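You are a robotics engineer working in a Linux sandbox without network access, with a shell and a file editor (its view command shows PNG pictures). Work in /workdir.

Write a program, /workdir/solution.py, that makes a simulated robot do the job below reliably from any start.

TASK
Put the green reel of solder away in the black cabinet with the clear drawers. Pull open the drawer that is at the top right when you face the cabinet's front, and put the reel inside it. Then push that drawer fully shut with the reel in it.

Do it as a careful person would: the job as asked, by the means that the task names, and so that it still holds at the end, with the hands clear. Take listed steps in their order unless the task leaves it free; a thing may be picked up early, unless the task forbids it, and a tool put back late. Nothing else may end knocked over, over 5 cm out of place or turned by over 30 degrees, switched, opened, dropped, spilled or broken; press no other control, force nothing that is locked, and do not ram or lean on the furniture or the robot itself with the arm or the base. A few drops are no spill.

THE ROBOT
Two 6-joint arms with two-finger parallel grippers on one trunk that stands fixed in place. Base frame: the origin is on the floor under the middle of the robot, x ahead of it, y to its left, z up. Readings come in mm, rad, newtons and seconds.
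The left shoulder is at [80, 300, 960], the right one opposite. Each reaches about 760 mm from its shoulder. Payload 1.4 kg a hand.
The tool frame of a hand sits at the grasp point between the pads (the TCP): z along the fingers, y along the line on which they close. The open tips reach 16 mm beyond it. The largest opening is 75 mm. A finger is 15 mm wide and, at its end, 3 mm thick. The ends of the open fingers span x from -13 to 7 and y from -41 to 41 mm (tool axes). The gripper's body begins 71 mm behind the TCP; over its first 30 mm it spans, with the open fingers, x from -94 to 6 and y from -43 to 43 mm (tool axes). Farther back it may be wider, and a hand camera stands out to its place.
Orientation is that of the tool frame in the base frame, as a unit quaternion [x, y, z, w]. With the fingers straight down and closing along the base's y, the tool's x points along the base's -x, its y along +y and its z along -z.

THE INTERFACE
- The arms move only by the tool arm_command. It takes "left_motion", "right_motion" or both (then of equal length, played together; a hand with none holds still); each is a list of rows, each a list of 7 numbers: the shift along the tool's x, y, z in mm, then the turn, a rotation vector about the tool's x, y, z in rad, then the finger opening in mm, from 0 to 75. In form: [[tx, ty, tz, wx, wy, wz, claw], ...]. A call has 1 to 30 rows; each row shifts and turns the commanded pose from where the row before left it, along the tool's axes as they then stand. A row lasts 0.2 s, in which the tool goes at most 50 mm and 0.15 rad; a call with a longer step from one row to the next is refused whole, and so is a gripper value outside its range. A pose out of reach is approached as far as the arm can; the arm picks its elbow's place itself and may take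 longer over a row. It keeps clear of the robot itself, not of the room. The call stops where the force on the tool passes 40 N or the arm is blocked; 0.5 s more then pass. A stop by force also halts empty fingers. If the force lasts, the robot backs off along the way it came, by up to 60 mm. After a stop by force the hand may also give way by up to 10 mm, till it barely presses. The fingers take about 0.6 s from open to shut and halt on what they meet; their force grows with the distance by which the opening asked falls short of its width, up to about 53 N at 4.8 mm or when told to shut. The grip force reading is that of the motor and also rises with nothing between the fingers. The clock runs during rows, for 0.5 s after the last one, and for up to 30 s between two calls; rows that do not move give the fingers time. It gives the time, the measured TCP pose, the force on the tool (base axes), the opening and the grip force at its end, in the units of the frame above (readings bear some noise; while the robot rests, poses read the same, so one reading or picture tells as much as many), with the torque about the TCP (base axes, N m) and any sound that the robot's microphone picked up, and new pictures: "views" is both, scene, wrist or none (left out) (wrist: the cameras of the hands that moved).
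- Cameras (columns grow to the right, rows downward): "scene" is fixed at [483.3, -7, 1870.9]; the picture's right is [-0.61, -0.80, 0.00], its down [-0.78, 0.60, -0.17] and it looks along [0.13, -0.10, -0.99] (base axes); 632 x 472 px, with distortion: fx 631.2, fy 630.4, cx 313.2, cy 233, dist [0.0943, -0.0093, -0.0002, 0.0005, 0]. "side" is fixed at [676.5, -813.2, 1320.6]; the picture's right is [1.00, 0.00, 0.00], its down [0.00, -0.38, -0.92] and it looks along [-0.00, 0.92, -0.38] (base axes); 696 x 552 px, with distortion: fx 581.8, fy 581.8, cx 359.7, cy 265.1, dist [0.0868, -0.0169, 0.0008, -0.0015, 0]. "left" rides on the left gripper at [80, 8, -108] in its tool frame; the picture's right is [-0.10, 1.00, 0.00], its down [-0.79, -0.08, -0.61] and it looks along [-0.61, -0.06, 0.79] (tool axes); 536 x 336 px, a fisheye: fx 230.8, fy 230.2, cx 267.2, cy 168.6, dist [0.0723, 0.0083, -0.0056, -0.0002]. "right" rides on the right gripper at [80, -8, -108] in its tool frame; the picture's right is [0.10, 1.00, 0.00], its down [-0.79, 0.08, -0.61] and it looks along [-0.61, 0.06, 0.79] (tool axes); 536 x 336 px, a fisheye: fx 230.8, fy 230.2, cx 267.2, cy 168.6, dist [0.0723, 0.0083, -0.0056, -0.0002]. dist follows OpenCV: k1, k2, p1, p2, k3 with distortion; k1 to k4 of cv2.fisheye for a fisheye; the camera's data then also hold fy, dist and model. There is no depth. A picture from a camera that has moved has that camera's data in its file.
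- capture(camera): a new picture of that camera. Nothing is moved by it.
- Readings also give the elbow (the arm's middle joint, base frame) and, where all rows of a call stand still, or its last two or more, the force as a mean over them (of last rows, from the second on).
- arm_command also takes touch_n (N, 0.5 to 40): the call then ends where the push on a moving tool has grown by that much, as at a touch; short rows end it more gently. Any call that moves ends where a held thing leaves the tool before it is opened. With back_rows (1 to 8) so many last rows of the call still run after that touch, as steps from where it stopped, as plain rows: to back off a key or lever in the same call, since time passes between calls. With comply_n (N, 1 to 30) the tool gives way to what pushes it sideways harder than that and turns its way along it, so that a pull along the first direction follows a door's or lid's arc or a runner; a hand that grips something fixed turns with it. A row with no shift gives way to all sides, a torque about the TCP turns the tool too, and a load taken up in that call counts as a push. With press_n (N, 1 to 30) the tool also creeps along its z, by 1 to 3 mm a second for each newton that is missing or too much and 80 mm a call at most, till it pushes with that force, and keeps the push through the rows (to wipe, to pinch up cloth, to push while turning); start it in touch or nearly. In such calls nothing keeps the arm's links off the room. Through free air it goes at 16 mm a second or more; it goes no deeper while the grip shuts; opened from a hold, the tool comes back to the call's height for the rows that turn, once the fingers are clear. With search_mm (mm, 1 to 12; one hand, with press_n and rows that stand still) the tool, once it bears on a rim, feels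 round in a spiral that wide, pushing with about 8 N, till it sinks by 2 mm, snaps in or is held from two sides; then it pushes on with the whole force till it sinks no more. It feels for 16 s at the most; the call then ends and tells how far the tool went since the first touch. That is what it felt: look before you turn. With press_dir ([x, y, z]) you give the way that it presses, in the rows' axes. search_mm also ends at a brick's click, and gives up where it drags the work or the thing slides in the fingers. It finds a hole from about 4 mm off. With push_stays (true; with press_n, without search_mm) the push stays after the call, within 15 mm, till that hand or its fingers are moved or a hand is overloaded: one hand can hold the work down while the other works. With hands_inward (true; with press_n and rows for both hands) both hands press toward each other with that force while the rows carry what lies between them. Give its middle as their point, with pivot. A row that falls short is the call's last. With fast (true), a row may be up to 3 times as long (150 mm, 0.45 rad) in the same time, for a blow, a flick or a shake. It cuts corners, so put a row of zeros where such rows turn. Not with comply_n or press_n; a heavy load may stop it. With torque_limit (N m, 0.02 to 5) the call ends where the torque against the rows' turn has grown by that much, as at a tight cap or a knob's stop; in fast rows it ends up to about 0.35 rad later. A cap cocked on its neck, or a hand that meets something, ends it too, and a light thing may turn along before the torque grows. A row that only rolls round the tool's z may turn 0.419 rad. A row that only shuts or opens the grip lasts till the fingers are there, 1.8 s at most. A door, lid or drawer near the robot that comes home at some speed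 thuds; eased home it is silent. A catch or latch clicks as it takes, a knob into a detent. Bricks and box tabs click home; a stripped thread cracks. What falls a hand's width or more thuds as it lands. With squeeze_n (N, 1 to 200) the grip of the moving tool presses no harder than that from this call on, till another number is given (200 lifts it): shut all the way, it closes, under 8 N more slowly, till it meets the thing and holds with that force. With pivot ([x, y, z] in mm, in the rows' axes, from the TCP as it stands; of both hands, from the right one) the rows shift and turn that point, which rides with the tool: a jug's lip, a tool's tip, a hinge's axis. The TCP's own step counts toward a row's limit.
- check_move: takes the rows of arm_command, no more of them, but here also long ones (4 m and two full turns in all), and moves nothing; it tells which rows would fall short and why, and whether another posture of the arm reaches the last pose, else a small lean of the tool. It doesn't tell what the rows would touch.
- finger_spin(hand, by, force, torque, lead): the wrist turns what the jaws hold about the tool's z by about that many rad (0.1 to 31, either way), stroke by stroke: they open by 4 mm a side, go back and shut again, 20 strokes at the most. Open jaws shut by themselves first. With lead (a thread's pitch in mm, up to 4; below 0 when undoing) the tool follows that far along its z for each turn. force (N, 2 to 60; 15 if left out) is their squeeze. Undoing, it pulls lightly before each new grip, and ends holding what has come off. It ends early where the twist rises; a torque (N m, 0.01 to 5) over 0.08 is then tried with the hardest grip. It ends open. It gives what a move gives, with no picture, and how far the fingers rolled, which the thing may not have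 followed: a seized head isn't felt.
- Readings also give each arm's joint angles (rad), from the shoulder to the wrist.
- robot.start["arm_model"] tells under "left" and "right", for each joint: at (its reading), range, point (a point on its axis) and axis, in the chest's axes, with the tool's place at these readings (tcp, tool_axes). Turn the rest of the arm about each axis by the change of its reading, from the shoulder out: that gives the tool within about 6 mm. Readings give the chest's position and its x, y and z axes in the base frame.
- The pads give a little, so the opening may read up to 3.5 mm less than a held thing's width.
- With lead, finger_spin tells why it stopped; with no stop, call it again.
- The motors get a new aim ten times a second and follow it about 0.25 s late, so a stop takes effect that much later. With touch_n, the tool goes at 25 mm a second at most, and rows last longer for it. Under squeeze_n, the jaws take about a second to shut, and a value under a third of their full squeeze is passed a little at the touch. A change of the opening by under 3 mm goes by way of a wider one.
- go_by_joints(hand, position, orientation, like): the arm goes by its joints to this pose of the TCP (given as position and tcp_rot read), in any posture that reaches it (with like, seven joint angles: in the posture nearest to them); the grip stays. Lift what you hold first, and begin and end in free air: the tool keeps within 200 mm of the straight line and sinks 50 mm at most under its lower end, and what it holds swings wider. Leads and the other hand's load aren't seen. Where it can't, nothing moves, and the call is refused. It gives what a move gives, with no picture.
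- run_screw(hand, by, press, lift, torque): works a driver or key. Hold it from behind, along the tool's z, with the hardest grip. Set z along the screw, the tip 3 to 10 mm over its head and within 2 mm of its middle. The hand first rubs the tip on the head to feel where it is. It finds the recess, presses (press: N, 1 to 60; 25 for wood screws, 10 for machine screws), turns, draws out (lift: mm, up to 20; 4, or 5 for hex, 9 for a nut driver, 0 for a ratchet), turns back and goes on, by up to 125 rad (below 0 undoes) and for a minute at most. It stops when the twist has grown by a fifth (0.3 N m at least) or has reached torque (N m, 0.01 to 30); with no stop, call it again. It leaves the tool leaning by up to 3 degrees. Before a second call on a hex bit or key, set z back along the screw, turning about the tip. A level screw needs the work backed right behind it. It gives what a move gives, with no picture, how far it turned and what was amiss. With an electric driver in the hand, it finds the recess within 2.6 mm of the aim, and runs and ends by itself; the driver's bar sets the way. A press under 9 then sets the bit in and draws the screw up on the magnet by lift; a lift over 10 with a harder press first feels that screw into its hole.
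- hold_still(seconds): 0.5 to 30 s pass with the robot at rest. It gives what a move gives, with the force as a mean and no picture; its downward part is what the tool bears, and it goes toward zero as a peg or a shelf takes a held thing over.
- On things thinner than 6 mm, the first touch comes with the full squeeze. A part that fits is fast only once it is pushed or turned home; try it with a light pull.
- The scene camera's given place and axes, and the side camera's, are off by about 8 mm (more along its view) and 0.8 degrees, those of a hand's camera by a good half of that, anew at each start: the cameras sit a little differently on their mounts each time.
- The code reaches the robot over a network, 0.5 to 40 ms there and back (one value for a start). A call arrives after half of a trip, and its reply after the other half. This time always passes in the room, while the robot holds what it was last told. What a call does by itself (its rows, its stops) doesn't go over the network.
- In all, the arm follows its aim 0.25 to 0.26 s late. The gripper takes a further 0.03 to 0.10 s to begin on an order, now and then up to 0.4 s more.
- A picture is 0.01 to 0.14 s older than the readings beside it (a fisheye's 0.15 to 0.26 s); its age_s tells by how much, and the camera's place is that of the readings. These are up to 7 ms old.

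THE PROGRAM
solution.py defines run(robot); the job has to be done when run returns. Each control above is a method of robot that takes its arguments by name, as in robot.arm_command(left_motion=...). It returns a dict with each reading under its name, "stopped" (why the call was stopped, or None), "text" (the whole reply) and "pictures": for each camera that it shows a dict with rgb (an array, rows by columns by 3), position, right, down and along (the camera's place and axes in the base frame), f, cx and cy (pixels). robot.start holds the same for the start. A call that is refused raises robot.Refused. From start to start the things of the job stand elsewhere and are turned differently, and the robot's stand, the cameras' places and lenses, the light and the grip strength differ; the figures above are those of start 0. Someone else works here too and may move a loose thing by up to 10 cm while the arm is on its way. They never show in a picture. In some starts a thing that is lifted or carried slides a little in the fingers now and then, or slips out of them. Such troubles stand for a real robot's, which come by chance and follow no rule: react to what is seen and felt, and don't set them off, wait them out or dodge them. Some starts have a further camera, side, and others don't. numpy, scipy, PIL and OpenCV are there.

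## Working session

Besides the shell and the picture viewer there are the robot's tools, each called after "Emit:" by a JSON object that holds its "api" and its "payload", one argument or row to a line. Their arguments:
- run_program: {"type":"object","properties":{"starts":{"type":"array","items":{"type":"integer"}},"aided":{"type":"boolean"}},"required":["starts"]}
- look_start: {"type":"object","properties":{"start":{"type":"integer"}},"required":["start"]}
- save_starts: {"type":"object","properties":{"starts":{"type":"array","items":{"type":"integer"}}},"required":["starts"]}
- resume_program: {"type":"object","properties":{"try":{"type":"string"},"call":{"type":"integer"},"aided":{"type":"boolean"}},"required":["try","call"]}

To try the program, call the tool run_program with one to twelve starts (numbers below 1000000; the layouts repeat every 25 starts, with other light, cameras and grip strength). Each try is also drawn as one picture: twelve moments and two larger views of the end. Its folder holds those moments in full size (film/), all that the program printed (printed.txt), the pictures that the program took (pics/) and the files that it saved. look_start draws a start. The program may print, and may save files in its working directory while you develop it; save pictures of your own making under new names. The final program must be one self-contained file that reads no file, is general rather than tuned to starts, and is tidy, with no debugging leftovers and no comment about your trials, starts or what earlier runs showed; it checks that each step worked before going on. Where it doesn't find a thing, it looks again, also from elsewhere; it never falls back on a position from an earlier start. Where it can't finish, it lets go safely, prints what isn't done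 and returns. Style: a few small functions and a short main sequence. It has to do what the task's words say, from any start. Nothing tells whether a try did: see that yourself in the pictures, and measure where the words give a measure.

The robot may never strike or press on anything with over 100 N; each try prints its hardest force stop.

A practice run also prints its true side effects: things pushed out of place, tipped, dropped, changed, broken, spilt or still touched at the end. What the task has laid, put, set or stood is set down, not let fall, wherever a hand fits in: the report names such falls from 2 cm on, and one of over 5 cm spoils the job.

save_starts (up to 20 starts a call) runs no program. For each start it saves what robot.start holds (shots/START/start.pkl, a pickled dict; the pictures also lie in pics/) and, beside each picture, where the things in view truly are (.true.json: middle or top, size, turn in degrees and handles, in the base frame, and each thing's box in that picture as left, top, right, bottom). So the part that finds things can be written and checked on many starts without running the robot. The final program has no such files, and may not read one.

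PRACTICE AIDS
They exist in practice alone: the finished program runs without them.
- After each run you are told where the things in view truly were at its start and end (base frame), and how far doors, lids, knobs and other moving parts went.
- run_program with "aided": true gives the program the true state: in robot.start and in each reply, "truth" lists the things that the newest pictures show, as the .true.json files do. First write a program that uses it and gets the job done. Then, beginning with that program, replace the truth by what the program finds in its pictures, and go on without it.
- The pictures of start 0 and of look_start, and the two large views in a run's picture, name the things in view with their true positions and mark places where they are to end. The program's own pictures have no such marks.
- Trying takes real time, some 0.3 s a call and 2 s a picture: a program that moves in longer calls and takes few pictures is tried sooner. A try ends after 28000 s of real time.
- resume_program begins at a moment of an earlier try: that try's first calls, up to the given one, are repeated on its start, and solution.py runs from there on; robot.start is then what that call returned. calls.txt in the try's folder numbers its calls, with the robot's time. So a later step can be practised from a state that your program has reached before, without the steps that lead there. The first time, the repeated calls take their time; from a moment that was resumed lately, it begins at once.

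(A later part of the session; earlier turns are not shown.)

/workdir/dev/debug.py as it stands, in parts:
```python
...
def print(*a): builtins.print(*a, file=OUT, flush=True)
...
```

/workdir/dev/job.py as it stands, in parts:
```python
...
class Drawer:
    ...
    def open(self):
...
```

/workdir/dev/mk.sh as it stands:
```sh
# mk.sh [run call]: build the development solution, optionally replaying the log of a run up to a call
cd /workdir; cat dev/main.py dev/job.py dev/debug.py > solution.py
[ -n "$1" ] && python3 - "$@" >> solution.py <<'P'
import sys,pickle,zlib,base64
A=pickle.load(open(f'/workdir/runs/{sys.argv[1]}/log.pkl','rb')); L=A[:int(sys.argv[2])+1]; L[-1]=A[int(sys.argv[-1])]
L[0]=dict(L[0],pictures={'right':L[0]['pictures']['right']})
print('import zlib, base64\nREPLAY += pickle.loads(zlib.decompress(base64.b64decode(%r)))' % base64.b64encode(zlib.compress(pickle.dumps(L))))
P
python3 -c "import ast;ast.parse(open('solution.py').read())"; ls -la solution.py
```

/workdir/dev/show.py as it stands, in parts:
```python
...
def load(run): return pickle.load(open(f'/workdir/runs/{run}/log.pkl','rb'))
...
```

View /workdir/runs/042_start103/film.png

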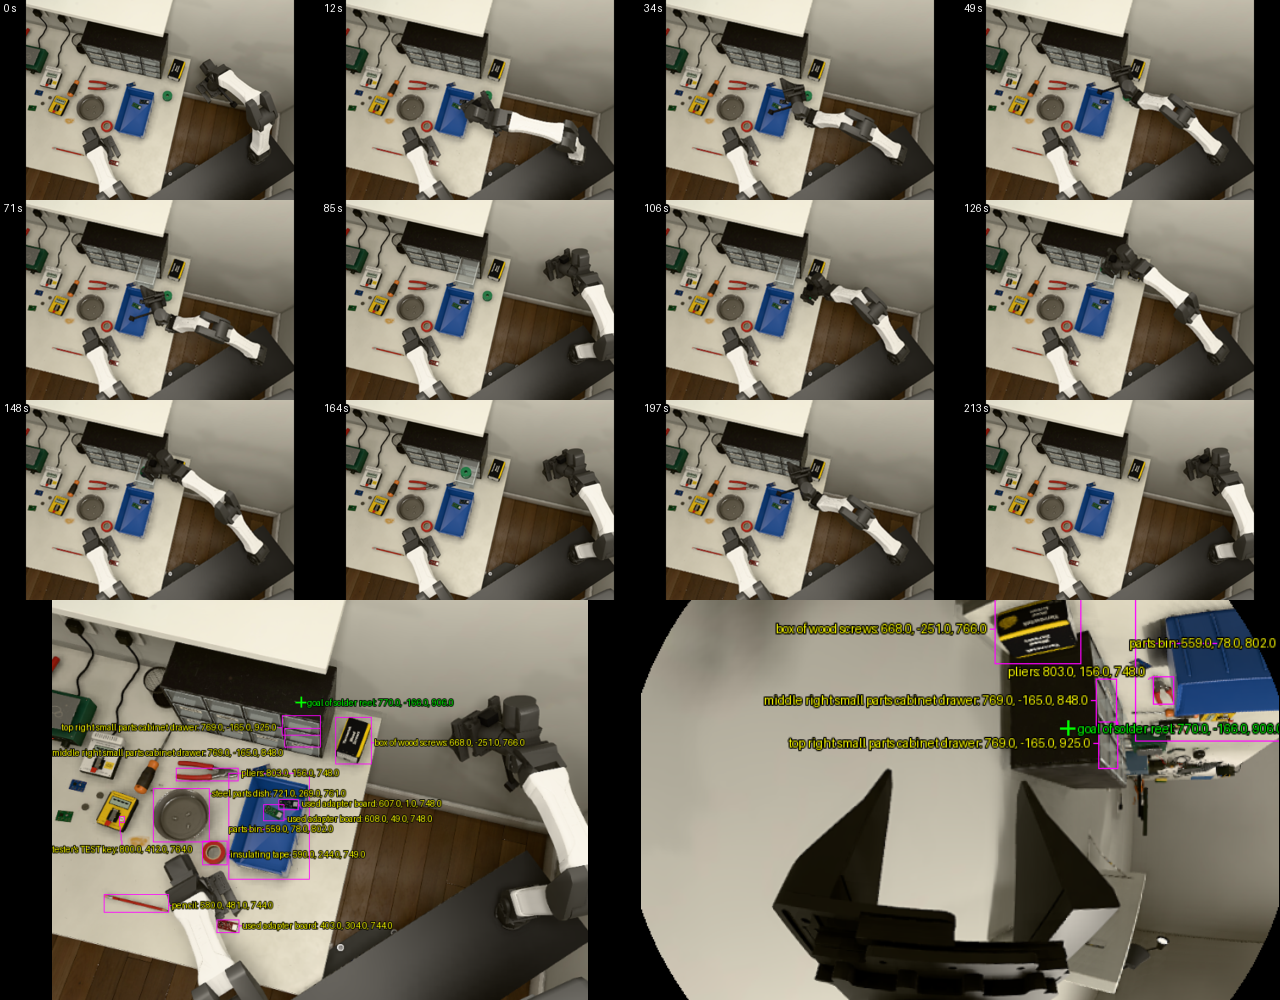

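```bash
cd /workdir; cp solution.py dev/final_042.py; sh dev/mk.sh 024_start18 26 36; cat dev/a26.py
```

```text
-rw-r--r-- 1 agent agent 2388701 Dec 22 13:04 solution.py
import sys,time
args=sys.argv[1:]; sys.argv=['x','g']
exec(open('/workdir/dev/a16.py').read())
rob=R_(); rob.start=pickle.load(open('/workdir/shots/0/start.pkl','rb')); arm=Arm(rob)
arm.error=np.array([-15.,0,10]),turn(np.radians([0,-2,0])); arm.joints=arm.inverse(PARKING,tool_axes(0,50),arm.joints)
spot_bin=lambda s,z:[(Frame(cab.at(-247.5,23,BENCH_Z),cab.yaw),[120,78,125])]
for a in args:
    cab={'A':Frame(np.array([787,-73,935.5]),0),'B':Frame(np.array([787,-173,935.5]),0),'C':Frame(np.array([717,-113,935.5]),-45)}[a]; print(a); place=cab.at(-108,-112,BENCH_Z+REEL_H)
    for X in (-47,-70,-95):
        row=''
        for Y in (-20,-35,-55,-80,-120,-160):
            top=cab.at(X,Y,BENCH_Z+REEL_H); b=obstacles(None,cab); t0=time.process_time()
            g=Grasp.plan(arm,top,b+[(Frame(cab.at(-72, 0, 0), cab.yaw), [78, 53, 40])]) or Rake.plan(arm,top,b,place)
            if not g: row+=' '*14+'----'+' '*14; continue
            up=g.at+g.way+140*UP
            row+=f' {type(g).__name__[0]}{min(g.room(g.way),g.room(g.way_out)):3.0f} l{(np.degrees(np.arctan2(g.R[1,2],g.R[0,2]))-arm.bearing(top)):3.0f} t{np.degrees(np.arccos(-g.R[2,2])):.0f}/{np.degrees(np.arctan2(g.R[2,1],-g.R[2,0])):3.0f} o{g.opening:2} w{np.degrees(np.arctan2(-g.way[1],-g.way[0]))-cab.yaw:3.0f} {np.degrees(arm.elbow(g.at,g.R)):2.0f}'
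        print(f'{X:4}',row,round(time.process_time()-t0),flush=True)
```

Emit:
{"api": "resume_program", "payload": {
  "try": "024_start18",
  "call": 36,
  "aided": true
}}

```text
start 18: the program ran to its end; ended at 518 s after 147 calls; force stops 2, the hardest at 40 N; side effects: none; picture: runs/043_start18/film.png
truly, at the start (base frame, mm): top right small parts cabinet drawer middle [860.0, -73.0, 925.0], slid to 0.0 (shut 0.0, open 125.0); solder reel middle [682.0, -173.0, 754.0], turned -72.0 degrees; tester's TEST key middle [474.0, 357.0, 764.0], slid to -0.0 (shut 0.0, open 2.0); cell tester's contact clip middle [465.0, 383.0, 770.0], turned to -0.0 degrees (shut 0.0, open 100.0); cell tester middle [495.0, 380.0, 754.0], turned -96.0 degrees; pencil middle [270.0, 250.0, 744.0], turned -90.0 degrees; steel parts dish middle [520.0, 200.0, 761.0], turned -90.0 degrees; rechargeable cell middle [488.0, 475.0, 742.0], turned -66.0 degrees; rechargeable cell middle [529.0, 448.0, 742.0], turned -116.0 degrees; insulating tape middle [445.0, 90.0, 749.0], turned -90.0 degrees; small circuit board middle [450.0, 520.0, 744.0], turned -83.0 degrees; cross screwdriver middle [660.0, 330.0, 755.0], turned -6.0 degrees; cell charger's contact clip middle [600.0, 475.0, 770.0], turned to -0.0 degrees (shut 0.0, open 100.0); small circuit board middle [542.0, 518.0, 744.0], turned -89.0 degrees; pliers middle [658.0, 178.0, 748.0], turned -81.0 degrees; parts bin middle [540.0, -50.0, 802.0], turned -90.0 degrees
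truly, at the end (base frame, mm): top right small parts cabinet drawer middle [860.0, -73.0, 925.0], slid to -0.0 (shut 0.0, open 125.0); solder reel middle [734.0, -153.0, 767.0], turned -40.0 degrees; top right small parts cabinet drawer inside top [862.0, -73.0, 906.0], turned -90.0 degrees; tester's TEST key middle [474.0, 357.0, 764.0], slid to -0.0 (shut 0.0, open 2.0); cell tester's contact clip middle [465.0, 383.0, 770.0], turned to -0.0 degrees (shut 0.0, open 100.0); cell tester middle [495.0, 380.0, 754.0], turned -96.0 degrees; pencil middle [270.0, 250.0, 744.0], turned -90.0 degrees; steel parts dish middle [520.0, 200.0, 761.0], turned -90.0 degrees; rechargeable cell middle [488.0, 475.0, 742.0], turned -66.0 degrees; rechargeable cell middle [529.0, 448.0, 742.0], turned -116.0 degrees; insulating tape middle [445.0, 90.0, 749.0], turned -90.0 degrees; small circuit board middle [450.0, 520.0, 744.0], turned -83.0 degrees; cross screwdriver middle [660.0, 330.0, 755.0], turned -6.0 degrees; small circuit board middle [542.0, 518.0, 744.0], turned -89.0 degrees; pliers middle [658.0, 178.0, 748.0], turned -81.0 degrees; cell charger middle [641.0, 475.0, 757.0], turned -90.0 degrees
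truly, parts that move: top right small parts cabinet drawer slides from 0 (shut) to 125 (open) mm: 0 at the start, 0 to 124.8 on the way, -0 at the end; tester's TEST key slides from 0 (shut) to 2 (open) mm: -0 at the start, -0 to -0 on the way, -0 at the end; cell tester's contact clip turns from 0 (shut) to 100 (open) degrees: -0 at the start, -0 to -0 on the way, -0 at the end; cell charger's contact clip turns from 0 (shut) to 100 (open) degrees: -0 at the start, -0 to -0 on the way, -0 at the end; middle right small parts cabinet drawer slides from 0 (shut) to 125 (open) mm: 0 at the start, 0 to 0 on the way, 0 at the end; top third small parts cabinet drawer slides from 0 (shut) to 125 (open) mm: 0 at the start, 0 to 0 on the way, 0 at the end; middle third small parts cabinet drawer slides from 0 (shut) to 125 (open) mm: 0 at the start, 0 to 0 on the way, 0 at the end; bottom right small parts cabinet drawer slides from 0 (shut) to 125 (open) mm: 0 at the start, 0 to 0 on the way, 0 at the end
```

```bash
cd /workdir; grep -n "" runs/043_start18/out.txt | sed -n '38,200p' | cut -c1-210
```

```text
38: t150.1 p [630.  -63.8 943.4] [22. 90.] e108 miss [0.3 0.4 2.2] lag [-0.2  0.7 -0.4  0.5 -0.1  0.3] f [-4. -2.  1.] gap 43.5 | 124.3 ([738, -126, 754], 0) 
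39: t154.5 p [764.5 -61.6 944.7] [22. 91.] e60 miss [-1.2 -1.7  3.4] lag [ 0.   1.5 -1.3  1.2 -0.3  0.3] f [-8. -2.  1.] gap 43.5 | 13.5 ([738, -126, 754], 0) 
40: t156.8 p [770.9 -60.7 943.1] [22. 90.] e56 miss [ 0.4  0.7 -1.6] lag [-0.   1.  -0.7  0.8 -0.6  0.4] f [-8. -2.  3.] gap 43.5 | 6.5 ([738, -126, 754], 0) 
41: t159.2 p [777.4 -61.1 944.2] [22. 90.] e53 miss [ 0.5  0.2 -0.5] lag [-0.1  0.8 -0.2  0.5 -0.7  0.4] f [-15.  -5.   2.] gap 43.5 | -0.0 ([738, -126, 754], 0) heard: click 
42: t161.6 p [778.  -60.5 944.6] [20. 91.] e51 miss [-5.4  0.6 -0.1] lag [0. 0. 0. 0. 0. 0.] f [-1.  2. -0.] gap 43.5 | -0.0 ([738, -126, 754], 0) stopped in row 9 (right hand): the force on the tool changed by
43: t162.3 p [778.  -60.4 944.6] [20. 91.] e51 miss [-5.4  0.7 -0.1] lag [0. 0. 0. 0. 0. 0.] f [-0.  0.  0.] gap 43.5 | -0.0 ([738, -126, 754], 0) 
44:FELT True [-15.9   1.7   9. ] [20.3 90.8] e51 False
45: t164.0 p [777.9 -59.7 943.1] [21. 90.] e51 miss [-5.5  1.4 -1.6] lag [ 0.   0.   0.  -0.3  0.2  0. ] f [1. 0. 0.] gap 53.9 | -0.0 ([738, -126, 754], 0) 
46: t166.7 p [762.5 -60.9 938.2] [23. 89.] e61 miss [-0.4 -0.8 -4.9] lag [ 0.4 -0.7 -0.2 -0.8  1.1  0. ] f [ 7.  3. -2.] gap 53.9 | -0.0 ([738, -126, 754], 0) 
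47: t171.3 p [611.8 -69.1 943.9] [22. 90.] e113 miss [ 2.1 -4.4  2.7] lag [ 1.  -0.3 -0.3 -0.7  1.9 -0.1] f [ 4.  2. -3.] gap 74.7 | -0.0 ([738, -126, 754], 0) 
48: t175.5 p [ 609.5  -64.2 1047.4] [22. 90.] e110 miss [-0.2  0.5  1.7] lag [ 0.1 -0.8 -0.5  0.9  0.3 -0.1] f [ 5.  2. -3.] gap 74.7 | -0.0 ([738, -126, 754], 0) 
49:PUSHED True
50: t182.8 p [ 430.5 -399.8 1042.7] [-0. 50.] e107 miss [ 0.5  0.2 -2.3] lag [-0.4  0.5 -0.5  0.7 -0.6  0.1] f [-2.  2. -2.] gap 69.5 | -0.0 ([738, -126, 754], 0) 
51:STICKS False
52: t185.6 p [ 427.8 -398.6 1048.8] [ 0. 50.] e111 miss [-2.2  1.4  3.8] lag [-0.1 -0.   0.5 -1.   0.3  0.1] f [ 0. -0.  0.] gap 69.5 | -0.0 ([738, -126, 754], 0) 
53:FOUND [ -45.9  -47.1 -167.5] true (array([ -49. ,  -53. , -181.5]), 0)
54:PLAN ('Rake', array([20.4, 58. ]), -45, 70, array([ -16.2, -139.1,   90. ]), 4, 4, 45)
55: t193.8 p [ 748.7 -266.2 1031.2] [20. 61.] e40 miss [ 0.9 -1.4  0.4] lag [ 0.3  0.2  0.5  0.1 -0.  -0.3] f [ 8. -1.  3.] gap 69.5 | -0.0 ([738, -126, 754], 0) 
56: t198.4 p [ 748.3 -265.5  889.2] [20. 58.] e63 miss [ 0.5 -0.7 -1.6] lag [ 0.2  0.7  0.3  0.2  0.  -0.4] f [-1. -0.  2.] gap 69.5 | -0.0 ([738, -126, 754], 0) 
57:reel 54 True 0.79 0.79 shift [ 9.5  0.2 12.8] offset [21.8 14.2 14.3] twist [-5.7  0.9  3.9] p [ 757.8 -265.4  902.1]
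58: t202.3 p [ 753.8 -203.6  848.7] [21. 57.] e66 miss [-1.2 -1.3 -1.7] lag [ 0.3  0.7  0.5 -1.4  0.6  0.7] f [-3. -0.  3.] gap 69.5 | -0.0 ([738, -126, 754], 0) 
59:reel 56 True 0.8 0.8 shift [-4.  -1.4 -6.3] offset [17.8 12.8  7.9] twist [-5.5  0.4  3.9] p [ 749.8 -205.   842.3]
60: t205.7 p [ 760.1 -166.9  830.9] [21. 58.] e58 miss [1.1 0.6 3.1] lag [ 0.1  0.9 -0.5  0.8  0.3  0.1] f [-0. -1.  0.] gap 69.5 | -0.0 ([738, -126, 754], 0) 
61:reel 58 True 0.79 0.8 shift [-1.2  0.6 -4. ] offset [16.7 13.4  3.9] twist [-4.7 -0.4  3.9] p [ 759.  -166.3  826.9]
62: t209.2 p [ 764.7 -124.5  808.5] [20. 58.] e47 miss [ 0.7  1.3 -0.3] lag [-0.   0.4  0.1  0.3  0.1 -0.2] f [-15.  -4.   3.] gap 69.5 | -0.0 ([738, -126, 754], 0) 
63: t214.1 p [ 742.8 -185.2  779.2] [22. 54.] e61 miss [-21.2 -59.4 -29.6] lag [0. 0. 0. 0. 0. 0.] f [1. 0. 0.] gap 67.8 | -0.0 ([734, -153, 767], 90) stopped in row 22 (right hand): the force on the tool passe
64:DRAGGED (array([ -8.9, -76.4,   0. ]),)
65: t218.7 p [ 754.2 -201.   925.1] [20. 56.] e50 miss [ -0.9   1.1 -10.7] lag [-0.2 -2.2  1.4 -1.5 -0.6 -0.4] f [-1.  0. -2.] gap 69.9 | -0.0 ([734, -153, 767], 90) 
66: t223.3 p [ 753.7 -200.3 1080.3] [21. 69.] e41 miss [-1.4  1.8  4.5] lag [-0.3 -0.5 -0.1 -0.1 -0.2  0.4] f [ 0.  0. -1.] gap 69.9 | -0.0 ([734, -153, 767], 90) 
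67:RAKED (array([ -53. ,  -80. , -168.5]), 90)
68: t229.8 p [ 429.8 -399.3 1042.1] [-0. 50.] e111 miss [-0.2  0.7 -2.9] lag [-0.3 -0.8  0.   0.8 -0.5  0.2] f [ 2. -2.  1.] gap 69.9 | -0.0 ([734, -153, 767], 90) 
69: t235.4 p [ 557.1 -211.3 1046.1] [10. 28.] e41 miss [ 1.8 -2.1  0.4] lag [ 0.3  0.7 -0.4  0.6  0.1  0. ] f [-11.  -2.  -7.] gap 69.9 | -0.0 ([734, -153, 767], 90) 
70:locate 66 True 0.74 0.74 shift [ 9.5 -6.6  4.7] offset [21.8  7.5  6.2] twist [-1.9  0.5  5.1] p [ 566.6 -217.9 1050.9]
71:FOUND [ -65.   -88.6 -167.5] true (array([ -53. ,  -80. , -168.5]), 90)
72:PLAN ('Grasp', array([47.5, 52. ]), 0, 70, array([ -94.6, -103.2,  135. ]), 7, 7, 40)
73: t244.8 p [ 633.7  -63.8 1045.8] [22. 90.] e104 miss [-1.   0.2  0.1] lag [-0.1  0.9 -0.3 -0.8 -0.2 -0.4] f [-5. -2.  1.] gap 74.8 | -0.0 ([734, -153, 767], 90) 
74: t248.8 p [670.5 -63.1 962.5] [22. 90.] e96 miss [ 0.9 -0.   1.8] lag [-0.1  0.9 -0.1 -0.7 -0.3 -0.4] f [-4. -2.  2.] gap 74.8 | -0.0 ([734, -153, 767], 90) 
75:locate 71 True 0.51 0.52 shift [0.7 0.7 0.4] offset [ 7.7 10.2  2.2] twist [-4.6 -1.7  2.6] p [671.2 -62.4 962.9]
76: t253.5 p [729.3 -60.9 943.5] [22. 90.] e76 miss [-0.3  0.6  2.3] lag [-0.2  0.8 -0.7  0.9  0.2  0.1] f [-6. -2.  2.] gap 43.8 | -0.0 ([734, -153, 767], 90) 
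77: t256.7 p [769.8 -60.4 940.4] [22. 90.] e57 miss [ 0.2  0.  -0.8] lag [-0.1  0.6 -0.1  0.2 -0.7  0.4] f [-10.  -4.   2.] gap 43.8 | -0.0 ([734, -153, 767], 90) 
78: t259.0 p [775.8 -60.8 941.6] [22. 90.] e54 miss [ 0.  -0.6  1.2] lag [-0.   0.9 -0.5  0.4 -0.1  0. ] f [-8. -3.  2.] gap 43.8 | -0.0 ([734, -153, 767], 90) 
79: t261.2 p [778.4 -59.9 940.9] [22. 90.] e52 miss [-3.4  0.2  0.5] lag [0. 0. 0. 0. 0. 0.] f [ 0.  1. -0.] gap 43.8 | -0.0 ([734, -153, 767], 90) stopped in row 8 (right hand): the force on the tool changed b
80: t261.9 p [778.4 -59.9 940.9] [22. 90.] e52 miss [-3.4  0.2  0.5] lag [0. 0. 0. 0. 0. 0.] f [ 0. -0. -0.] gap 43.8 | -0.0 ([734, -153, 767], 90) 
81:FELT True [-15.6   2.3   5.3] [21.6 90.5] e52 False
82: t263.8 p [778.7 -59.6 943.1] [22. 91.] e52 miss [-3.1  0.5  2.7] lag [0.  0.  0.  0.4 0.1 0.5] f [-0.  1.  0.] gap 2.5 | -0.0 ([734, -153, 767], 90) 
83: t268.0 p [662.4 -59.9 942. ] [23. 90.] e99 miss [-1.   3.1  1.1] lag [-0.  -0.6  0.3  0.   1.   0.9] f [ 6.  5. -3.] gap 2.5 | 116.5 ([734, -153, 767], 90) 
84: t270.3 p [657.3 -60.  941.6] [23. 90.] e100 miss [ 0.9  0.1 -0.4] lag [ 0.2 -0.6  0.3  0.1  1.8  1. ] f [ 6.  2. -3.] gap 2.5 | 121.9 ([734, -153, 767], 90) 
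85: t272.7 p [653.1 -57.6 941.8] [23. 90.] e101 miss [ 1.8  2.6 -0.2] lag [ 0.3 -0.9  0.9 -0.1  2.9  1.1] f [ 9.  3. -4.] gap 2.5 | 124.8 ([734, -153, 767], 90) 
86: t275.0 p [651.9 -57.3 942.9] [23. 90.] e102 miss [4.7 3.  0.9] lag [ 0.6 -1.5  2.3 -1.   4.1  1.1] f [27. 10. -8.] gap 2.7 | 124.8 ([734, -153, 767], 90) 
87: t275.7 p [653.2 -57.5 941.3] [23. 90.] e101 miss [ 6.   2.8 -0.7] lag [ 0.2 -0.2  0.2 -0.2  0.7  0.2] f [2. 2. 0.] gap 2.9 | 124.8 ([734, -153, 767], 90) 
88:FELT True [-140.7    8.3    5.6] [23.4 89.7] e101 False
89: t277.6 p [652.3 -58.  939.7] [23. 89.] e102 miss [ 5.1  2.3 -2.3] lag [ 0.2 -0.1 -0.1 -0.2  0.7  0.2] f [ 1.  1. -1.] gap 54.3 | 124.3 ([734, -153, 767], 90) 
90: t280.4 p [637.7 -60.4 939.7] [22. 90.] e106 miss [ 0.4 -2.   0. ] lag [ 0.6 -0.8  0.  -0.4  1.4  0.4] f [ 6.  2. -5.] gap 54.3 | 124.3 ([734, -153, 767], 90) 
91: t283.5 p [609.  -64.5 940.7] [22. 90.] e114 miss [-0.7  0.2 -0.5] lag [ 0.6 -0.7 -0.  -0.7  1.2  0.1] f [ 2.  1. -2.] gap 74.9 | 124.3 ([734, -153, 767], 90) 
92: t287.7 p [ 611.9  -65.5 1046.3] [22. 90.] e110 miss [ 2.2 -0.8  0.6] lag [-0.  -1.1 -0.   0.5 -0.1 -0.1] f [-1. -0. -3.] gap 74.9 | 124.3 ([734, -153, 767], 90) 
93:PULLED True touch [-21.2   0.3   5.2]
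94: t295.0 p [ 428.1 -399.3 1043.8] [ 0. 50.] e108 miss [-1.9  0.7 -1.2] lag [ 0.   1.2 -0.9  0.4  0.   0.4] f [-3.  2. -3.] gap 69.9 | 124.3 ([734, -153, 767], 90) 
95: t300.4 p [ 556.2 -211.4 1046.7] [10. 28.] e41 miss [ 0.9 -2.2  1. ] lag [ 0.4  1.  -0.7  0.9  0.3  0. ] f [-7. -2. -4.] gap 69.9 | 124.3 ([734, -153, 767], 90) 
96:locate 91 True 0.55 0.55 shift [ 7.7 -5.   6.6] offset [20.   9.1  8. ] twist [-2.   0.5  4.9] p [ 563.9 -216.4 1053.3]
97:FOUND [ -64.9  -85.6 -167.5] true (array([ -53. ,  -80. , -168.5]), 90)
98:PLAN ('Grasp', array([47.7, 52. ]), 0, 70, array([ -94.2, -103.6,  135. ]), 5, 5, 37)
99:PUSHEDIN False 0.414
100: t306.7 p [ 641.1 -252.8 1047.5] [48. 52.] e48 miss [1.4 1.3 1.6] lag [-0.3  0.4  0.5 -0.4 -0.3 -0.2] f [-2.  1. -1.] gap 69.9 | 124.3 ([734, -153, 767], 90) 
101: t311.3 p [ 636.8 -254.2  906.8] [48. 52.] e80 miss [-2.9 -0.1  0.9] lag [ 0.1  1.1  0.1 -0.9  0.5  0. ] f [1. 0. 2.] gap 69.9 | 124.3 ([734, -153, 767], 90) 
102:reel 95 False 0.48 0.55 shift [0. 0. 0.] offset [20.   9.1  8. ] twist [-2.   0.5  4.9] p [ 636.8 -254.2  906.8]
103: t312.9 p [ 636.8 -254.2  906.7] [48. 52.] e80 miss [-2.9 -0.1  0.8] lag [-0.1  0.7  0.4 -0.5  0.2 -0.1] f [0. 0. 2.] gap 69.9 | 124.3 ([734, -153, 767], 90) 
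104: t315.2 p [ 640.9 -252.9  905.4] [48. 52.] e79 miss [ 1.2  1.2 -0.5] lag [-0.1  0.4  0.2 -0.9  0.1 -0. ] f [-7.  0. -2.] gap 69.9 | 124.3 ([734, -153, 767], 90) 
105: t319.8 p [ 639.  -255.9 1044.7] [47. 52.] e50 miss [-0.7 -1.8 -1.2] lag [-0.1  1.4 -2.1  1.5 -0.1  0. ] f [-7.  2. -3.] gap 69.9 | 124.3 ([734, -153, 767], 90) 
106:PICKED False
107: t325.6 p [ 429.5 -398.1 1045.7] [ 0. 50.] e114 miss [-0.5  1.9  0.7] lag [-0.3 -0.4  0.4  0.2  0.2  0.1] f [ 3. -1.  2.] gap 69.9 | 124.3 ([734, -153, 767], 90) 
108: t331.2 p [ 556.1 -211.7 1046.1] [10. 28.] e41 miss [ 0.8 -2.5  0.4] lag [ 0.4  0.7 -0.3  0.5  0.1  0.4] f [-6. -1. -3.] gap 69.9 | 124.3 ([734, -153, 767], 90) 
109:locate 102 True 0.57 0.59 shift [ 6.3 -3.9  8.2] offset [18.6 10.2  9.6] twist [-2.3  0.4  4.6] p [ 562.4 -215.6 1054.3]
110:FOUND [ -64.9  -85.6 -167.5] true (array([ -53. ,  -80. , -168.5]), 90)
111:PLAN None
112:STOWED False (array([ -53. ,  -80. , -168.5]), 90)
113: t340.3 p [ 608.1  -64.9 1041.5] [22. 90.] e111 miss [-1.6 -0.2 -4.2] lag [-0.2  0.7 -0.  -0.5 -0.4 -0.4] f [ 0. -1.  1.] gap 44.0 | 124.3 ([734, -153, 767], 90) 
114: t344.4 p [611.6 -63.5 943.8] [22. 90.] e113 miss [1.9 1.2 2.6] lag [-0.1  1.   0.1 -1.2 -0.1  0. ] f [-3. -1.  2.] gap 44.0 | 124.3 ([734, -153, 767], 90) 
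115: t347.2 p [630.2 -62.6 942.7] [22. 91.] e108 miss [0.5 1.6 1.5] lag [-0.1  0.3 -0.   1.3 -0.2  0.2] f [-4. -1.  2.] gap 44.0 | 124.3 ([734, -153, 767], 90) 
116: t351.6 p [765.4 -61.8 944. ] [22. 90.] e60 miss [-1.  -1.6  3.1] lag [-0.1  1.6 -1.2  0.3 -0.3  0.1] f [-8. -2.  2.] gap 44.0 | 13.0 ([734, -153, 767], 90) 
117: t353.9 p [772.1 -60.9 941.3] [22. 90.] e56 miss [ 0.7  0.7 -2.7] lag [-0.1  0.9 -0.6 -0.1 -0.3  0.1] f [-7. -3.  2.] gap 44.0 | 6.0 ([734, -153, 767], 90) 
118: t356.2 p [777.6 -61.1 943.6] [22. 90.] e53 miss [-0.5  0.4 -0.4] lag [-0.1  1.2 -1.   0.2  0.1  0.2] f [-8. -3.  2.] gap 44.0 | 0.0 ([734, -153, 767], 90) heard: click 
119: t358.4 p [778.8 -60.4 943.9] [21. 91.] e52 miss [-4.8  0.9 -0.1] lag [0. 0. 0. 0. 0. 0.] f [ 0.  2. -1.] gap 44.0 | -0.0 ([734, -153, 767], 90) stopped in row 8 (right hand): the force on the tool changed 
120: t359.1 p [778.8 -60.4 943.8] [21. 91.] e52 miss [-4.8  0.9 -0.2] lag [0. 0. 0. 0. 0. 0.] f [ 0.  1. -1.] gap 44.0 | -0.0 ([734, -153, 767], 90) 
121:FELT True [-15.2   1.8   8.2] [20.9 90.9] e52 False
122: t360.8 p [778.3 -60.2 944.4] [21. 91.] e52 miss [-5.3  1.1  0.4] lag [ 0.   0.1 -0.3  0.6  0.2  0.1] f [-4. -0.  0.] gap 54.4 | -0.0 ([734, -153, 767], 90) 
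123: t363.5 p [763.7 -59.6 936.8] [23. 89.] e61 miss [ 0.4  1.  -7.6] lag [ 0.3 -1.   0.3 -1.   1.   0.1] f [ 7.  3. -2.] gap 54.4 | -0.0 ([734, -153, 767], 90) 
124: t368.1 p [610.9 -69.1 944.6] [22. 90.] e114 miss [ 1.2 -4.4  3.4] lag [ 0.9 -0.  -0.2 -1.6  2.1 -0.2] f [ 4.  2. -3.] gap 75.1 | -0.0 ([734, -153, 767], 90) 
125: t372.3 p [ 607.7  -66.7 1046.2] [22. 90.] e111 miss [-2.  -2.   0.5] lag [ 0.1 -0.4 -1.1  1.2  0.  -0.1] f [-0.  1. -2.] gap 75.1 | -0.0 ([734, -153, 767], 90) 
126:PUSHED True
127: t379.6 p [ 431.6 -399.  1043.6] [ 0. 50.] e107 miss [ 1.6  1.  -1.4] lag [-0.4  0.4 -0.5  0.7 -0.3  0. ] f [-2.  2. -2.] gap 70.0 | -0.0 ([734, -153, 767], 90) 
128:STICKS False
129: t382.2 p [ 429.6 -399.1 1048.8] [-0. 50.] e110 miss [-0.4  0.9  3.8] lag [-0.2 -0.4  0.7 -0.7  0.1 -0.1] f [ 2. -1.  1.] gap 70.0 | -0.0 ([734, -153, 767], 90) 
130: t387.8 p [ 555.6 -212.2 1043.4] [10. 28.] e43 miss [ 0.3 -3.  -2.3] lag [ 0.3  1.5 -2.3  1.7  0.3  0.3] f [-8. -1. -4.] gap 70.0 | -0.0 ([734, -153, 767], 90) 
131:locate 123 True 0.73 0.74 shift [ 7.4 -6.5  3.3] offset [19.7  7.6  4.8] twist [-1.9  0.3  5. ] p [ 563.  -218.7 1046.8]
132:FOUND [ -65.   -88.6 -167.5] true (array([ -53. ,  -80. , -168.5]), 90)
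133:PLAN ('Grasp', array([47.5, 52. ]), 0, 70, array([ -94.6, -103.2,  135. ]), 7, 7, 37)
134: t397.1 p [ 634.4  -60.6 1044.1] [22. 90.] e103 miss [-0.3  3.4 -1.6] lag [-0.3  0.7  0.  -1.  -0.3 -0.5] f [-7. -3. -0.] gap 75.1 | -0.0 ([734, -153, 767], 90) 
135: t401.1 p [670.3 -63.  962.8] [22. 90.] e97 miss [0.6 0.1 2.1] lag [-0.1  0.8 -0.2 -0.4 -0.3  0.1] f [-4. -2.  2.] gap 75.1 | -0.0 ([734, -153, 767], 90) 
136:locate 128 True 0.45 0.51 shift [-0.3 -0.8 -1.6] offset [7.4 9.4 0.6] twist [-4.3 -2.1  2.6] p [670.  -63.8 961.2]
137: t405.7 p [730.2 -61.2 942.5] [22. 90.] e76 miss [0.5 0.3 1.3] lag [-0.1  0.7 -0.2  0.5  0.1  0.1] f [-6. -1.  2.] gap 44.1 | -0.0 ([734, -153, 767], 90) 
138: t408.9 p [769.7 -60.7 941.7] [22. 90.] e57 miss [ 0.  -0.3  0.5] lag [-0.1  0.8 -0.5  0.3 -0.5  0.3] f [-8. -3.  2.] gap 44.1 | -0.0 ([734, -153, 767], 90) 
139: t411.2 p [774.8 -61.5 942.7] [22. 90.] e55 miss [-0.9 -1.   1. ] lag [ 0.   1.3 -1.4  0.6  0.1 -0. ] f [-8. -3.  2.] gap 44.1 | -0.0 ([734, -153, 767], 90) 
140: t413.5 p [778.8 -61.4 940.3] [21. 91.] e51 miss [-2.  -1.  -1.4] lag [-0.4  1.3 -1.9  1.7 -1.1 -0.3] f [-18.  -5.   2.] gap 44.1 | -0.0 ([734, -153, 767], 90) 
141: t415.6 p [778.2 -61.5 941.8] [18. 91.] e50 miss [-6.6 -1.2  0.1] lag [0. 0. 0. 0. 0. 0.] f [-0.  2.  0.] gap 43.8 | -0.0 ([734, -153, 767], 90) stopped in row 8 (right hand): the force on the tool passed i
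142: t416.3 p [778.1 -61.3 941.6] [18. 91.] e50 miss [-6.7 -1.  -0.1] lag [0. 0. 0. 0. 0. 0.] f [-2. -0. -0.] gap 43.8 | -0.0 ([734, -153, 767], 90) 
143:FELT True [-15.8   0.6   6.1] [18.5 91.4] e50 False
144: t418.0 p [778.4 -60.5 941.5] [19. 91.] e50 miss [-6.4 -0.2 -0.2] lag [ 0.1  0.   0.  -0.1  0.4  0.4] f [-2.  0.  0.] gap 2.5 | -0.0 ([734, -153, 767], 90) 
145: t422.2 p [661.7 -61.  940.3] [23. 90.] e99 miss [-1.4  3.4 -1.3] lag [-0.1 -0.8  0.1 -0.   1.1  0.5] f [ 5.  5. -3.] gap 2.5 | 117.5 ([734, -153, 767], 90) 
146: t424.5 p [656.9 -61.2 940.4] [23. 90.] e100 miss [ 1.2 -0.   0.1] lag [ 0.3 -0.8  0.3 -0.2  2.2  0.2] f [ 5.  3. -4.] gap 2.5 | 122.1 ([734, -153, 767], 90) 
147: t426.8 p [653.5 -61.4 940.7] [23. 90.] e101 miss [ 2.6 -0.1  0.4] lag [ 0.6 -1.1  0.8 -0.3  3.3  0.2] f [12.  6. -5.] gap 2.7 | 124.8 ([734, -153, 767], 90) 
148: t429.2 p [652.1 -58.6 941. ] [23. 90.] e102 miss [4.6 2.8 0.7] lag [ 1.  -1.5  2.  -1.4  4.6  0.4] f [25. 10. -7.] gap 2.7 | 124.8 ([734, -153, 767], 90) 
149: t429.9 p [653.7 -60.5 939.9] [24. 90.] e102 miss [ 6.2  0.9 -0.4] lag [ 0.5 -0.1  0.  -0.1  1.1  0. ] f [ 3.  2. -0.] gap 2.8 | 124.8 ([734, -153, 767], 90) 
150:FELT True [-140.4    5.3    4.2] [23.7 89.6] e102 False
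151: t431.8 p [653.6 -59.6 939.8] [24. 90.] e102 miss [ 6.1  1.8 -0.5] lag [ 0.5 -0.1  0.  -0.1  1.5  0. ] f [ 2.  1. -2.] gap 53.9 | 124.0 ([734, -153, 767], 90) 
152: t434.5 p [638.  -63.3 937.7] [22. 90.] e106 miss [-0.6 -3.3 -2.1] lag [ 0.9 -0.7 -0.2 -0.4  2.1 -0. ] f [ 4.  2. -3.] gap 53.9 | 124.0 ([734, -153, 767], 90) 
153: t437.7 p [609.4 -65.9 941.3] [22. 90.] e114 miss [-0.3 -1.2  0.1] lag [ 1.1 -0.1 -0.5 -1.1  2.4 -0.1] f [ 2.  1. -2.] gap 74.7 | 124.0 ([734, -153, 767], 90) 
154: t441.9 p [ 609.9  -64.7 1046. ] [22. 90.] e110 miss [ 0.2 -0.   0.3] lag [ 0.2 -0.9 -0.5  0.9  0.6  0.2] f [-0. -1. -3.] gap 74.7 | 124.0 ([734, -153, 767], 90) 
155:PULLED True touch [-21.6  -1.1   5.9]
156: t449.2 p [ 428.  -398.1 1042.7] [-0. 50.] e107 miss [-2.   1.9 -2.3] lag [-0.3  1.1 -1.1  0.5 -0.6 -0.4] f [-4.  3. -4.] gap 70.0 | 124.0 ([734, -153, 767], 90) 
157: t454.6 p [ 554.3 -210.1 1049.5] [10. 29.] e41 miss [-1.  -0.9  3.8] lag [ 0.2  1.4 -0.8  0.6  0.2  0.2] f [-1. -1. -1.] gap 70.0 | 124.0 ([734, -153, 767], 90) 
158:locate 149 True 0.57 0.57 shift [ 5.8 -4.2  6.8] offset [18.1  9.9  8.2] twist [-2.2  0.4  4.7] p [ 560.1 -214.3 1056.3]
159:FOUND [ -64.9  -85.6 -167.5] true (array([ -53. ,  -80. , -168.5]), 90)
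160:PLAN None
161:STOWED False (array([ -53. ,  -80. , -168.5]), 90)
162: t463.8 p [ 609.8  -64.4 1042.4] [22. 90.] e110 miss [ 0.1  0.3 -3.3] lag [-0.2  0.6  0.2 -0.5 -0.3 -0.3] f [-0. -1.  3.] gap 44.1 | 124.0 ([734, -153, 767], 90) 
163: t468.0 p [610.8 -64.1 941.7] [22. 90.] e113 miss [1.1 0.6 0.5] lag [-0.   0.5  0.1 -0.3 -0.1  0.1] f [-4. -2.  3.] gap 44.1 | 124.0 ([734, -153, 767], 90) 
164: t470.7 p [629.5 -63.3 944. ] [22. 91.] e108 miss [-0.2  0.9  2.8] lag [-0.2  0.8 -0.4  0.9  0.   0.3] f [-4. -2.  2.] gap 44.1 | 124.0 ([734, -153, 767], 90) 
165: t475.1 p [765.5 -61.8 943.1] [22. 90.] e60 miss [-0.6 -0.2  1.5] lag [-0.1  1.1 -0.7  0.1 -0.6  0.1] f [-8. -3.  2.] gap 44.1 | 12.3 ([734, -153, 767], 90) 
166: t477.4 p [771.2 -61.9 941.2] [22. 90.] e57 miss [-0.3 -0.3 -1.9] lag [-0.1  1.2 -1.   0.  -0.3  0.1] f [-7. -2.  2.] gap 44.1 | 6.6 ([734, -153, 767], 90) 
167: t479.8 p [777.7 -61.9 943. ] [22. 90.] e53 miss [ 0.5 -0.4 -0.1] lag [-0.   1.2 -0.6 -0.3  0.  -0.1] f [-5. -1.  1.] gap 44.1 | 0.0 ([734, -153, 767], 90) heard: click 
168: t481.9 p [778.  -61.2 943.1] [20. 91.] e52 miss [-5.7  0.1  0. ] lag [0. 0. 0. 0. 0. 0.] f [ 2.  2. -0.] gap 44.1 | -0.0 ([734, -153, 767], 90) stopped in row 8 (right hand): the force on the tool changed 
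169: t482.6 p [778.  -61.1 943.1] [21. 91.] e52 miss [-5.7  0.2  0. ] lag [0. 0. 0. 0. 0. 0.] f [ 1.  1. -1.] gap 44.1 | -0.0 ([734, -153, 767], 90) 
170:FELT True [-16.    1.    7.5] [20.5 90.6] e52 False
171: t484.3 p [777.5 -59.4 939.4] [21. 90.] e52 miss [-6.2  1.9 -3.7] lag [ 0.   0.  -0.5  0.   0.8  0. ] f [0. 0. 0.] gap 53.8 | -0.0 ([734, -153, 767], 90) 
172: t487.0 p [763.3 -60.  936.5] [22. 90.] e61 miss [ 0.8 -0.2 -2.9] lag [ 0.3 -0.9  0.2 -0.8  1.1 -0.1] f [ 7.  2. -2.] gap 53.8 | -0.0 ([734, -153, 767], 90) 
173: t491.6 p [609.9 -69.6 942.7] [22. 90.] e114 miss [ 0.2 -4.9  1.5] lag [ 0.8 -0.3 -0.5 -1.   1.9 -0.1] f [ 3.  2. -2.] gap 74.8 | -0.0 ([734, -153, 767], 90) 
174: t495.8 p [ 610.1  -65.3 1048.4] [22. 90.] e110 miss [ 0.4 -0.6  2.7] lag [ 0.2 -0.5 -0.5  0.6  0.5  0. ] f [-1. -2. -4.] gap 74.8 | -0.0 ([734, -153, 767], 90) 
175:PUSHED True
176: t503.1 p [ 428.  -398.  1041.3] [ 0. 50.] e108 miss [-2.   2.  -3.7] lag [-0.3  1.2 -1.5  0.8 -0.4 -0.1] f [-3.  3. -4.] gap 69.7 | -0.0 ([734, -153, 767], 90) 
177:STICKS False
178: t505.9 p [ 429.8 -400.8 1048.6] [-0. 50.] e110 miss [-0.2 -0.8  3.6] lag [ 0.2 -0.7  0.9 -0.9  0.2  0.2] f [ 4. -1.  2.] gap 69.7 | -0.0 ([734, -153, 767], 90) 
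179: t511.5 p [ 556.2 -211.  1044.1] [10. 28.] e40 miss [ 0.9 -1.8 -1.6] lag [0.3 0.3 0.2 0.2 0.1 0.2] f [-5. -0. -3.] gap 69.7 | -0.0 ([734, -153, 767], 90) 
180:locate 170 True 0.73 0.73 shift [ 6.5 -6.5  3.5] offset [18.8  7.5  4.9] twist [-1.9 -0.   5. ] p [ 562.7 -217.6 1047.6]
181:FOUND [ -65.   -88.6 -167.5] true (array([ -53. ,  -80. , -168.5]), 90)
182:PLAN ('Grasp', array([42.5, 52. ]), 0, 70, array([-103.2,  -94.6,  135. ]), 4, 4, 42)
183: t518.5 p [ 428.6 -398.4 1047.2] [-0. 51.] e114 miss [-1.4  1.6  2.2] lag [-0.3  0.  -0.  -0.3 -0.4 -0.4] f [ 2. -0.  2.] gap 69.7 | -0.0 ([734, -153, 767], 90) 
184:Not done: the reel could not be put into the drawer.
```

View /workdir/runs/043_start18/film.png

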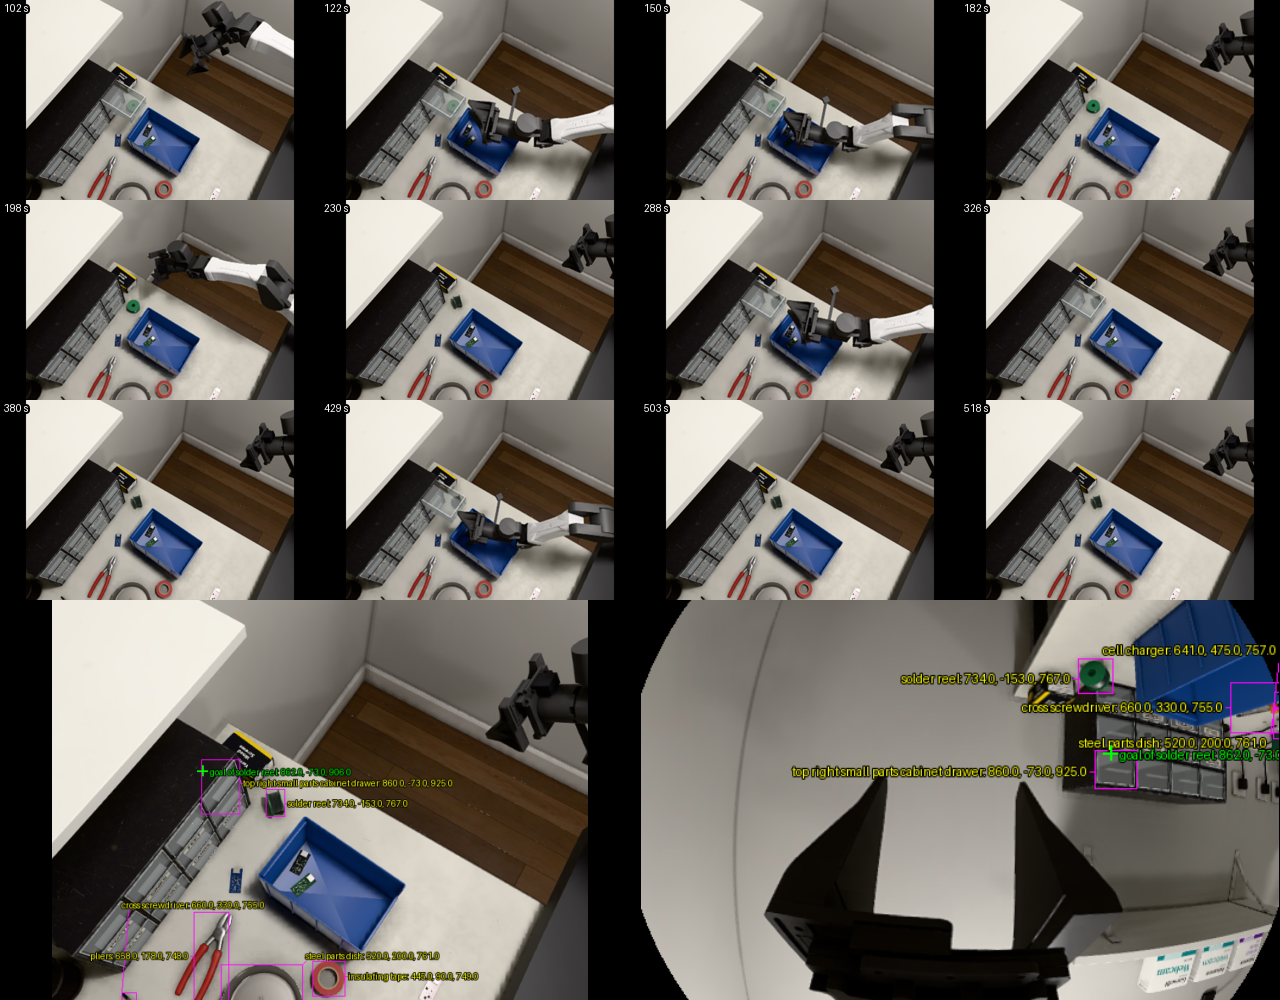

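```bash
cd /workdir; cat dev/a16.py | head -30; cat > dev/a40.py <<'E'
import pickle,glob,numpy as np,os,re
from scipy.spatial.transform import Rotation
seen=set()
for f in sorted(glob.glob('/workdir/runs/*/log.pkl')):
    try: L=pickle.load(open(f,'rb'))
    except Exception as e: continue
    if 'truth' not in L[0]: continue
    T=lambda r,n: next((t for t in r.get('truth',[]) or [] if t['name']==n),None)
    t=T(L[0],'top right small parts cabinet drawer')
    if not t: continue
    yaw=np.arctan2(-t['axis'][1],-t['axis'][0]); A=Rotation.from_rotvec([0,0,yaw]).as_matrix(); O=np.array(t['handles'][0])+A@[10,0,-5.5]
    prev=None; out=[]
    for i,r in enumerate(L):
        e=T(r,'solder reel')
        if not e: continue
        c=(np.array(e['centre'])-O)@A
        if prev is not None and np.linalg.norm(c-prev)>25 and abs(c[2]+181.5)<2 and abs(prev[2]+181.5)<2:
            out.append((i,prev[:2].round().tolist(),c[:2].round().tolist())); break
        prev=c
    key=(f.split('_')[-1],str(out[0][1:]) if out else '')
    if key in seen and out: continue
    seen.add(key)
    print(f.split('/')[-2],round(np.degrees(yaw)),round(O[1]),len(L),out or '',end=' | ' if not out else '\n')
E
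python3 dev/a40.py
```

```text
import sys,glob,time
__name__='x'
exec(open('/workdir/dev/show.py').read()); exec(open('/workdir/dev/job.py').read())
np.set_printoptions(precision=1, suppress=True, linewidth=220)
class R_: pass
import json
def things(n): return {t['name']:t for t in (lambda j: j if isinstance(j,list) else j.get('things',j))(json.load(open(f'/workdir/shots/{n}/pics/000_scene.true.json')))}
def truecab(T):
    t=T['top right small parts cabinet drawer']
    yaw=np.degrees(np.arctan2(-t['axis'][1], -t['axis'][0])); axes = turn(np.radians(yaw) * UP)
    return Frame(np.array(t['handles'][0]) + axes @ [10, 0, -5.5], yaw)
if sys.argv[1]=='fp':
    res=[]
    for n in range(100):
        v=View(pickle.load(open(f'/workdir/shots/{n}/start.pkl','rb'))['pictures']['scene'])
        r = np.hypot(*np.mgrid[-48:49:CELL, -48:49:CELL]); disc, ring = (r > 12) & (r < 26), (r > 38) & (r < 48)
        m = cv2.filter2D(from_above(v, greenness(v), 768), -1, disc / disc.sum() - 3 * ring / ring.sum())
        b=np.unravel_index(m.argmax(),m.shape); m2=np.where(np.linalg.norm(BENCH-BENCH[b],axis=2)>45,m,0)
        res.append((m.max(),m2.max()))
    res=np.array(res); print(np.sort(res[:,0])[:10],np.sort(res[:,1])[-10:])
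else:
  for n in map(int,sys.argv[2:]):
    rob=R_(); rob.start=pickle.load(open(f'/workdir/shots/{n}/start.pkl','rb')); arm=Arm(rob); T=things(n); cab=truecab(T)
    arm.joints=arm.inverse(PARKING,tool_axes(0,50),arm.joints)
    sc=View(rob.start['pictures']['scene']); top=reel_on_bench(sc,cab); bo,bs=obstacles(sc,cab,True),obstacles(sc,cab,False)
    print(n,cab.yaw.round(),cab.origin,cab.local(top),len(bs))
    for dx in (90,60,30,0,-30,-60,-90):
        row=''
        for dy in (90,60,30,0,-30,-60,-90):
            p=top+cab.axes@[dx,dy,0]
004_start0 0 -73 28  | 006_start0 0 -73 34  | 006_start3 -45 -113 33  | 007_start0 0 -73 45  | 007_start3 -45 -113 48  | 011_start0 0 -73 89  | 011_start1 0 -173 76  | 011_start3 -45 -113 91  | 012_start0 0 -73 83  | 012_start1 0 -173 83  | 012_start3 -45 -113 83  | 013_start0 0 -73 113 [(33, [-98.0, -124.0], [-47.0, -150.0])]
013_start1 0 -173 75  | 013_start3 -45 -113 79  | 014_start0 0 -73 81  | 014_start11 0 -173 80 [(29, [-127.0, -104.0], [-57.0, -145.0])]
014_start2 0 -73 49  | 014_start29 -45 -113 88 [(34, [-129.0, -132.0], [-191.0, -117.0])]
014_start4 -45 -113 80  | 014_start6 -45 -113 90  | 015_start10 -45 -113 70  | 015_start2 0 -73 60  | 015_start5 0 -73 65  | 015_start7 -45 -113 78 [(33, [-118.0, -110.0], [-80.0, -54.0])]
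015_start8 0 -73 78  | 015_start9 0 -73 64  | 022_start10 -45 -113 57  | 022_start12 -45 -113 68  | 022_start13 0 -73 98  | 022_start14 0 -73 89  | 022_start15 0 -73 106 [(55, [-132.0, -124.0], [-202.0, -107.0])]
022_start16 -45 -113 68  | 022_start26 0 -173 63  | 022_start36 0 -173 67  | 023_start10 -45 -113 101 [(35, [-98.0, -108.0], [-72.0, -53.0])]
023_start13 0 -73 100  | 023_start14 0 -73 71  | 023_start15 0 -73 69  | 023_start36 0 -173 69  | 024_start0 0 -73 70  | 024_start1 0 -173 69  | 024_start13 0 -73 85 [(32, [-118.0, -108.0], [-46.0, -52.0])]
024_start17 -45 -113 72  | 024_start18 0 -73 56 [(31, [-105.0, -100.0], [-49.0, -53.0])]
024_start19 -45 -113 73  | 024_start21 0 -73 99 [(38, [-103.0, -110.0], [-131.0, -131.0])]
024_start24 0 -73 88 [(32, [-100.0, -114.0], [-80.0, -34.0])]
038_start13 0 -73 87  | 038_start18 0 -73 74  | 038_start24 0 -73 72  | 
```

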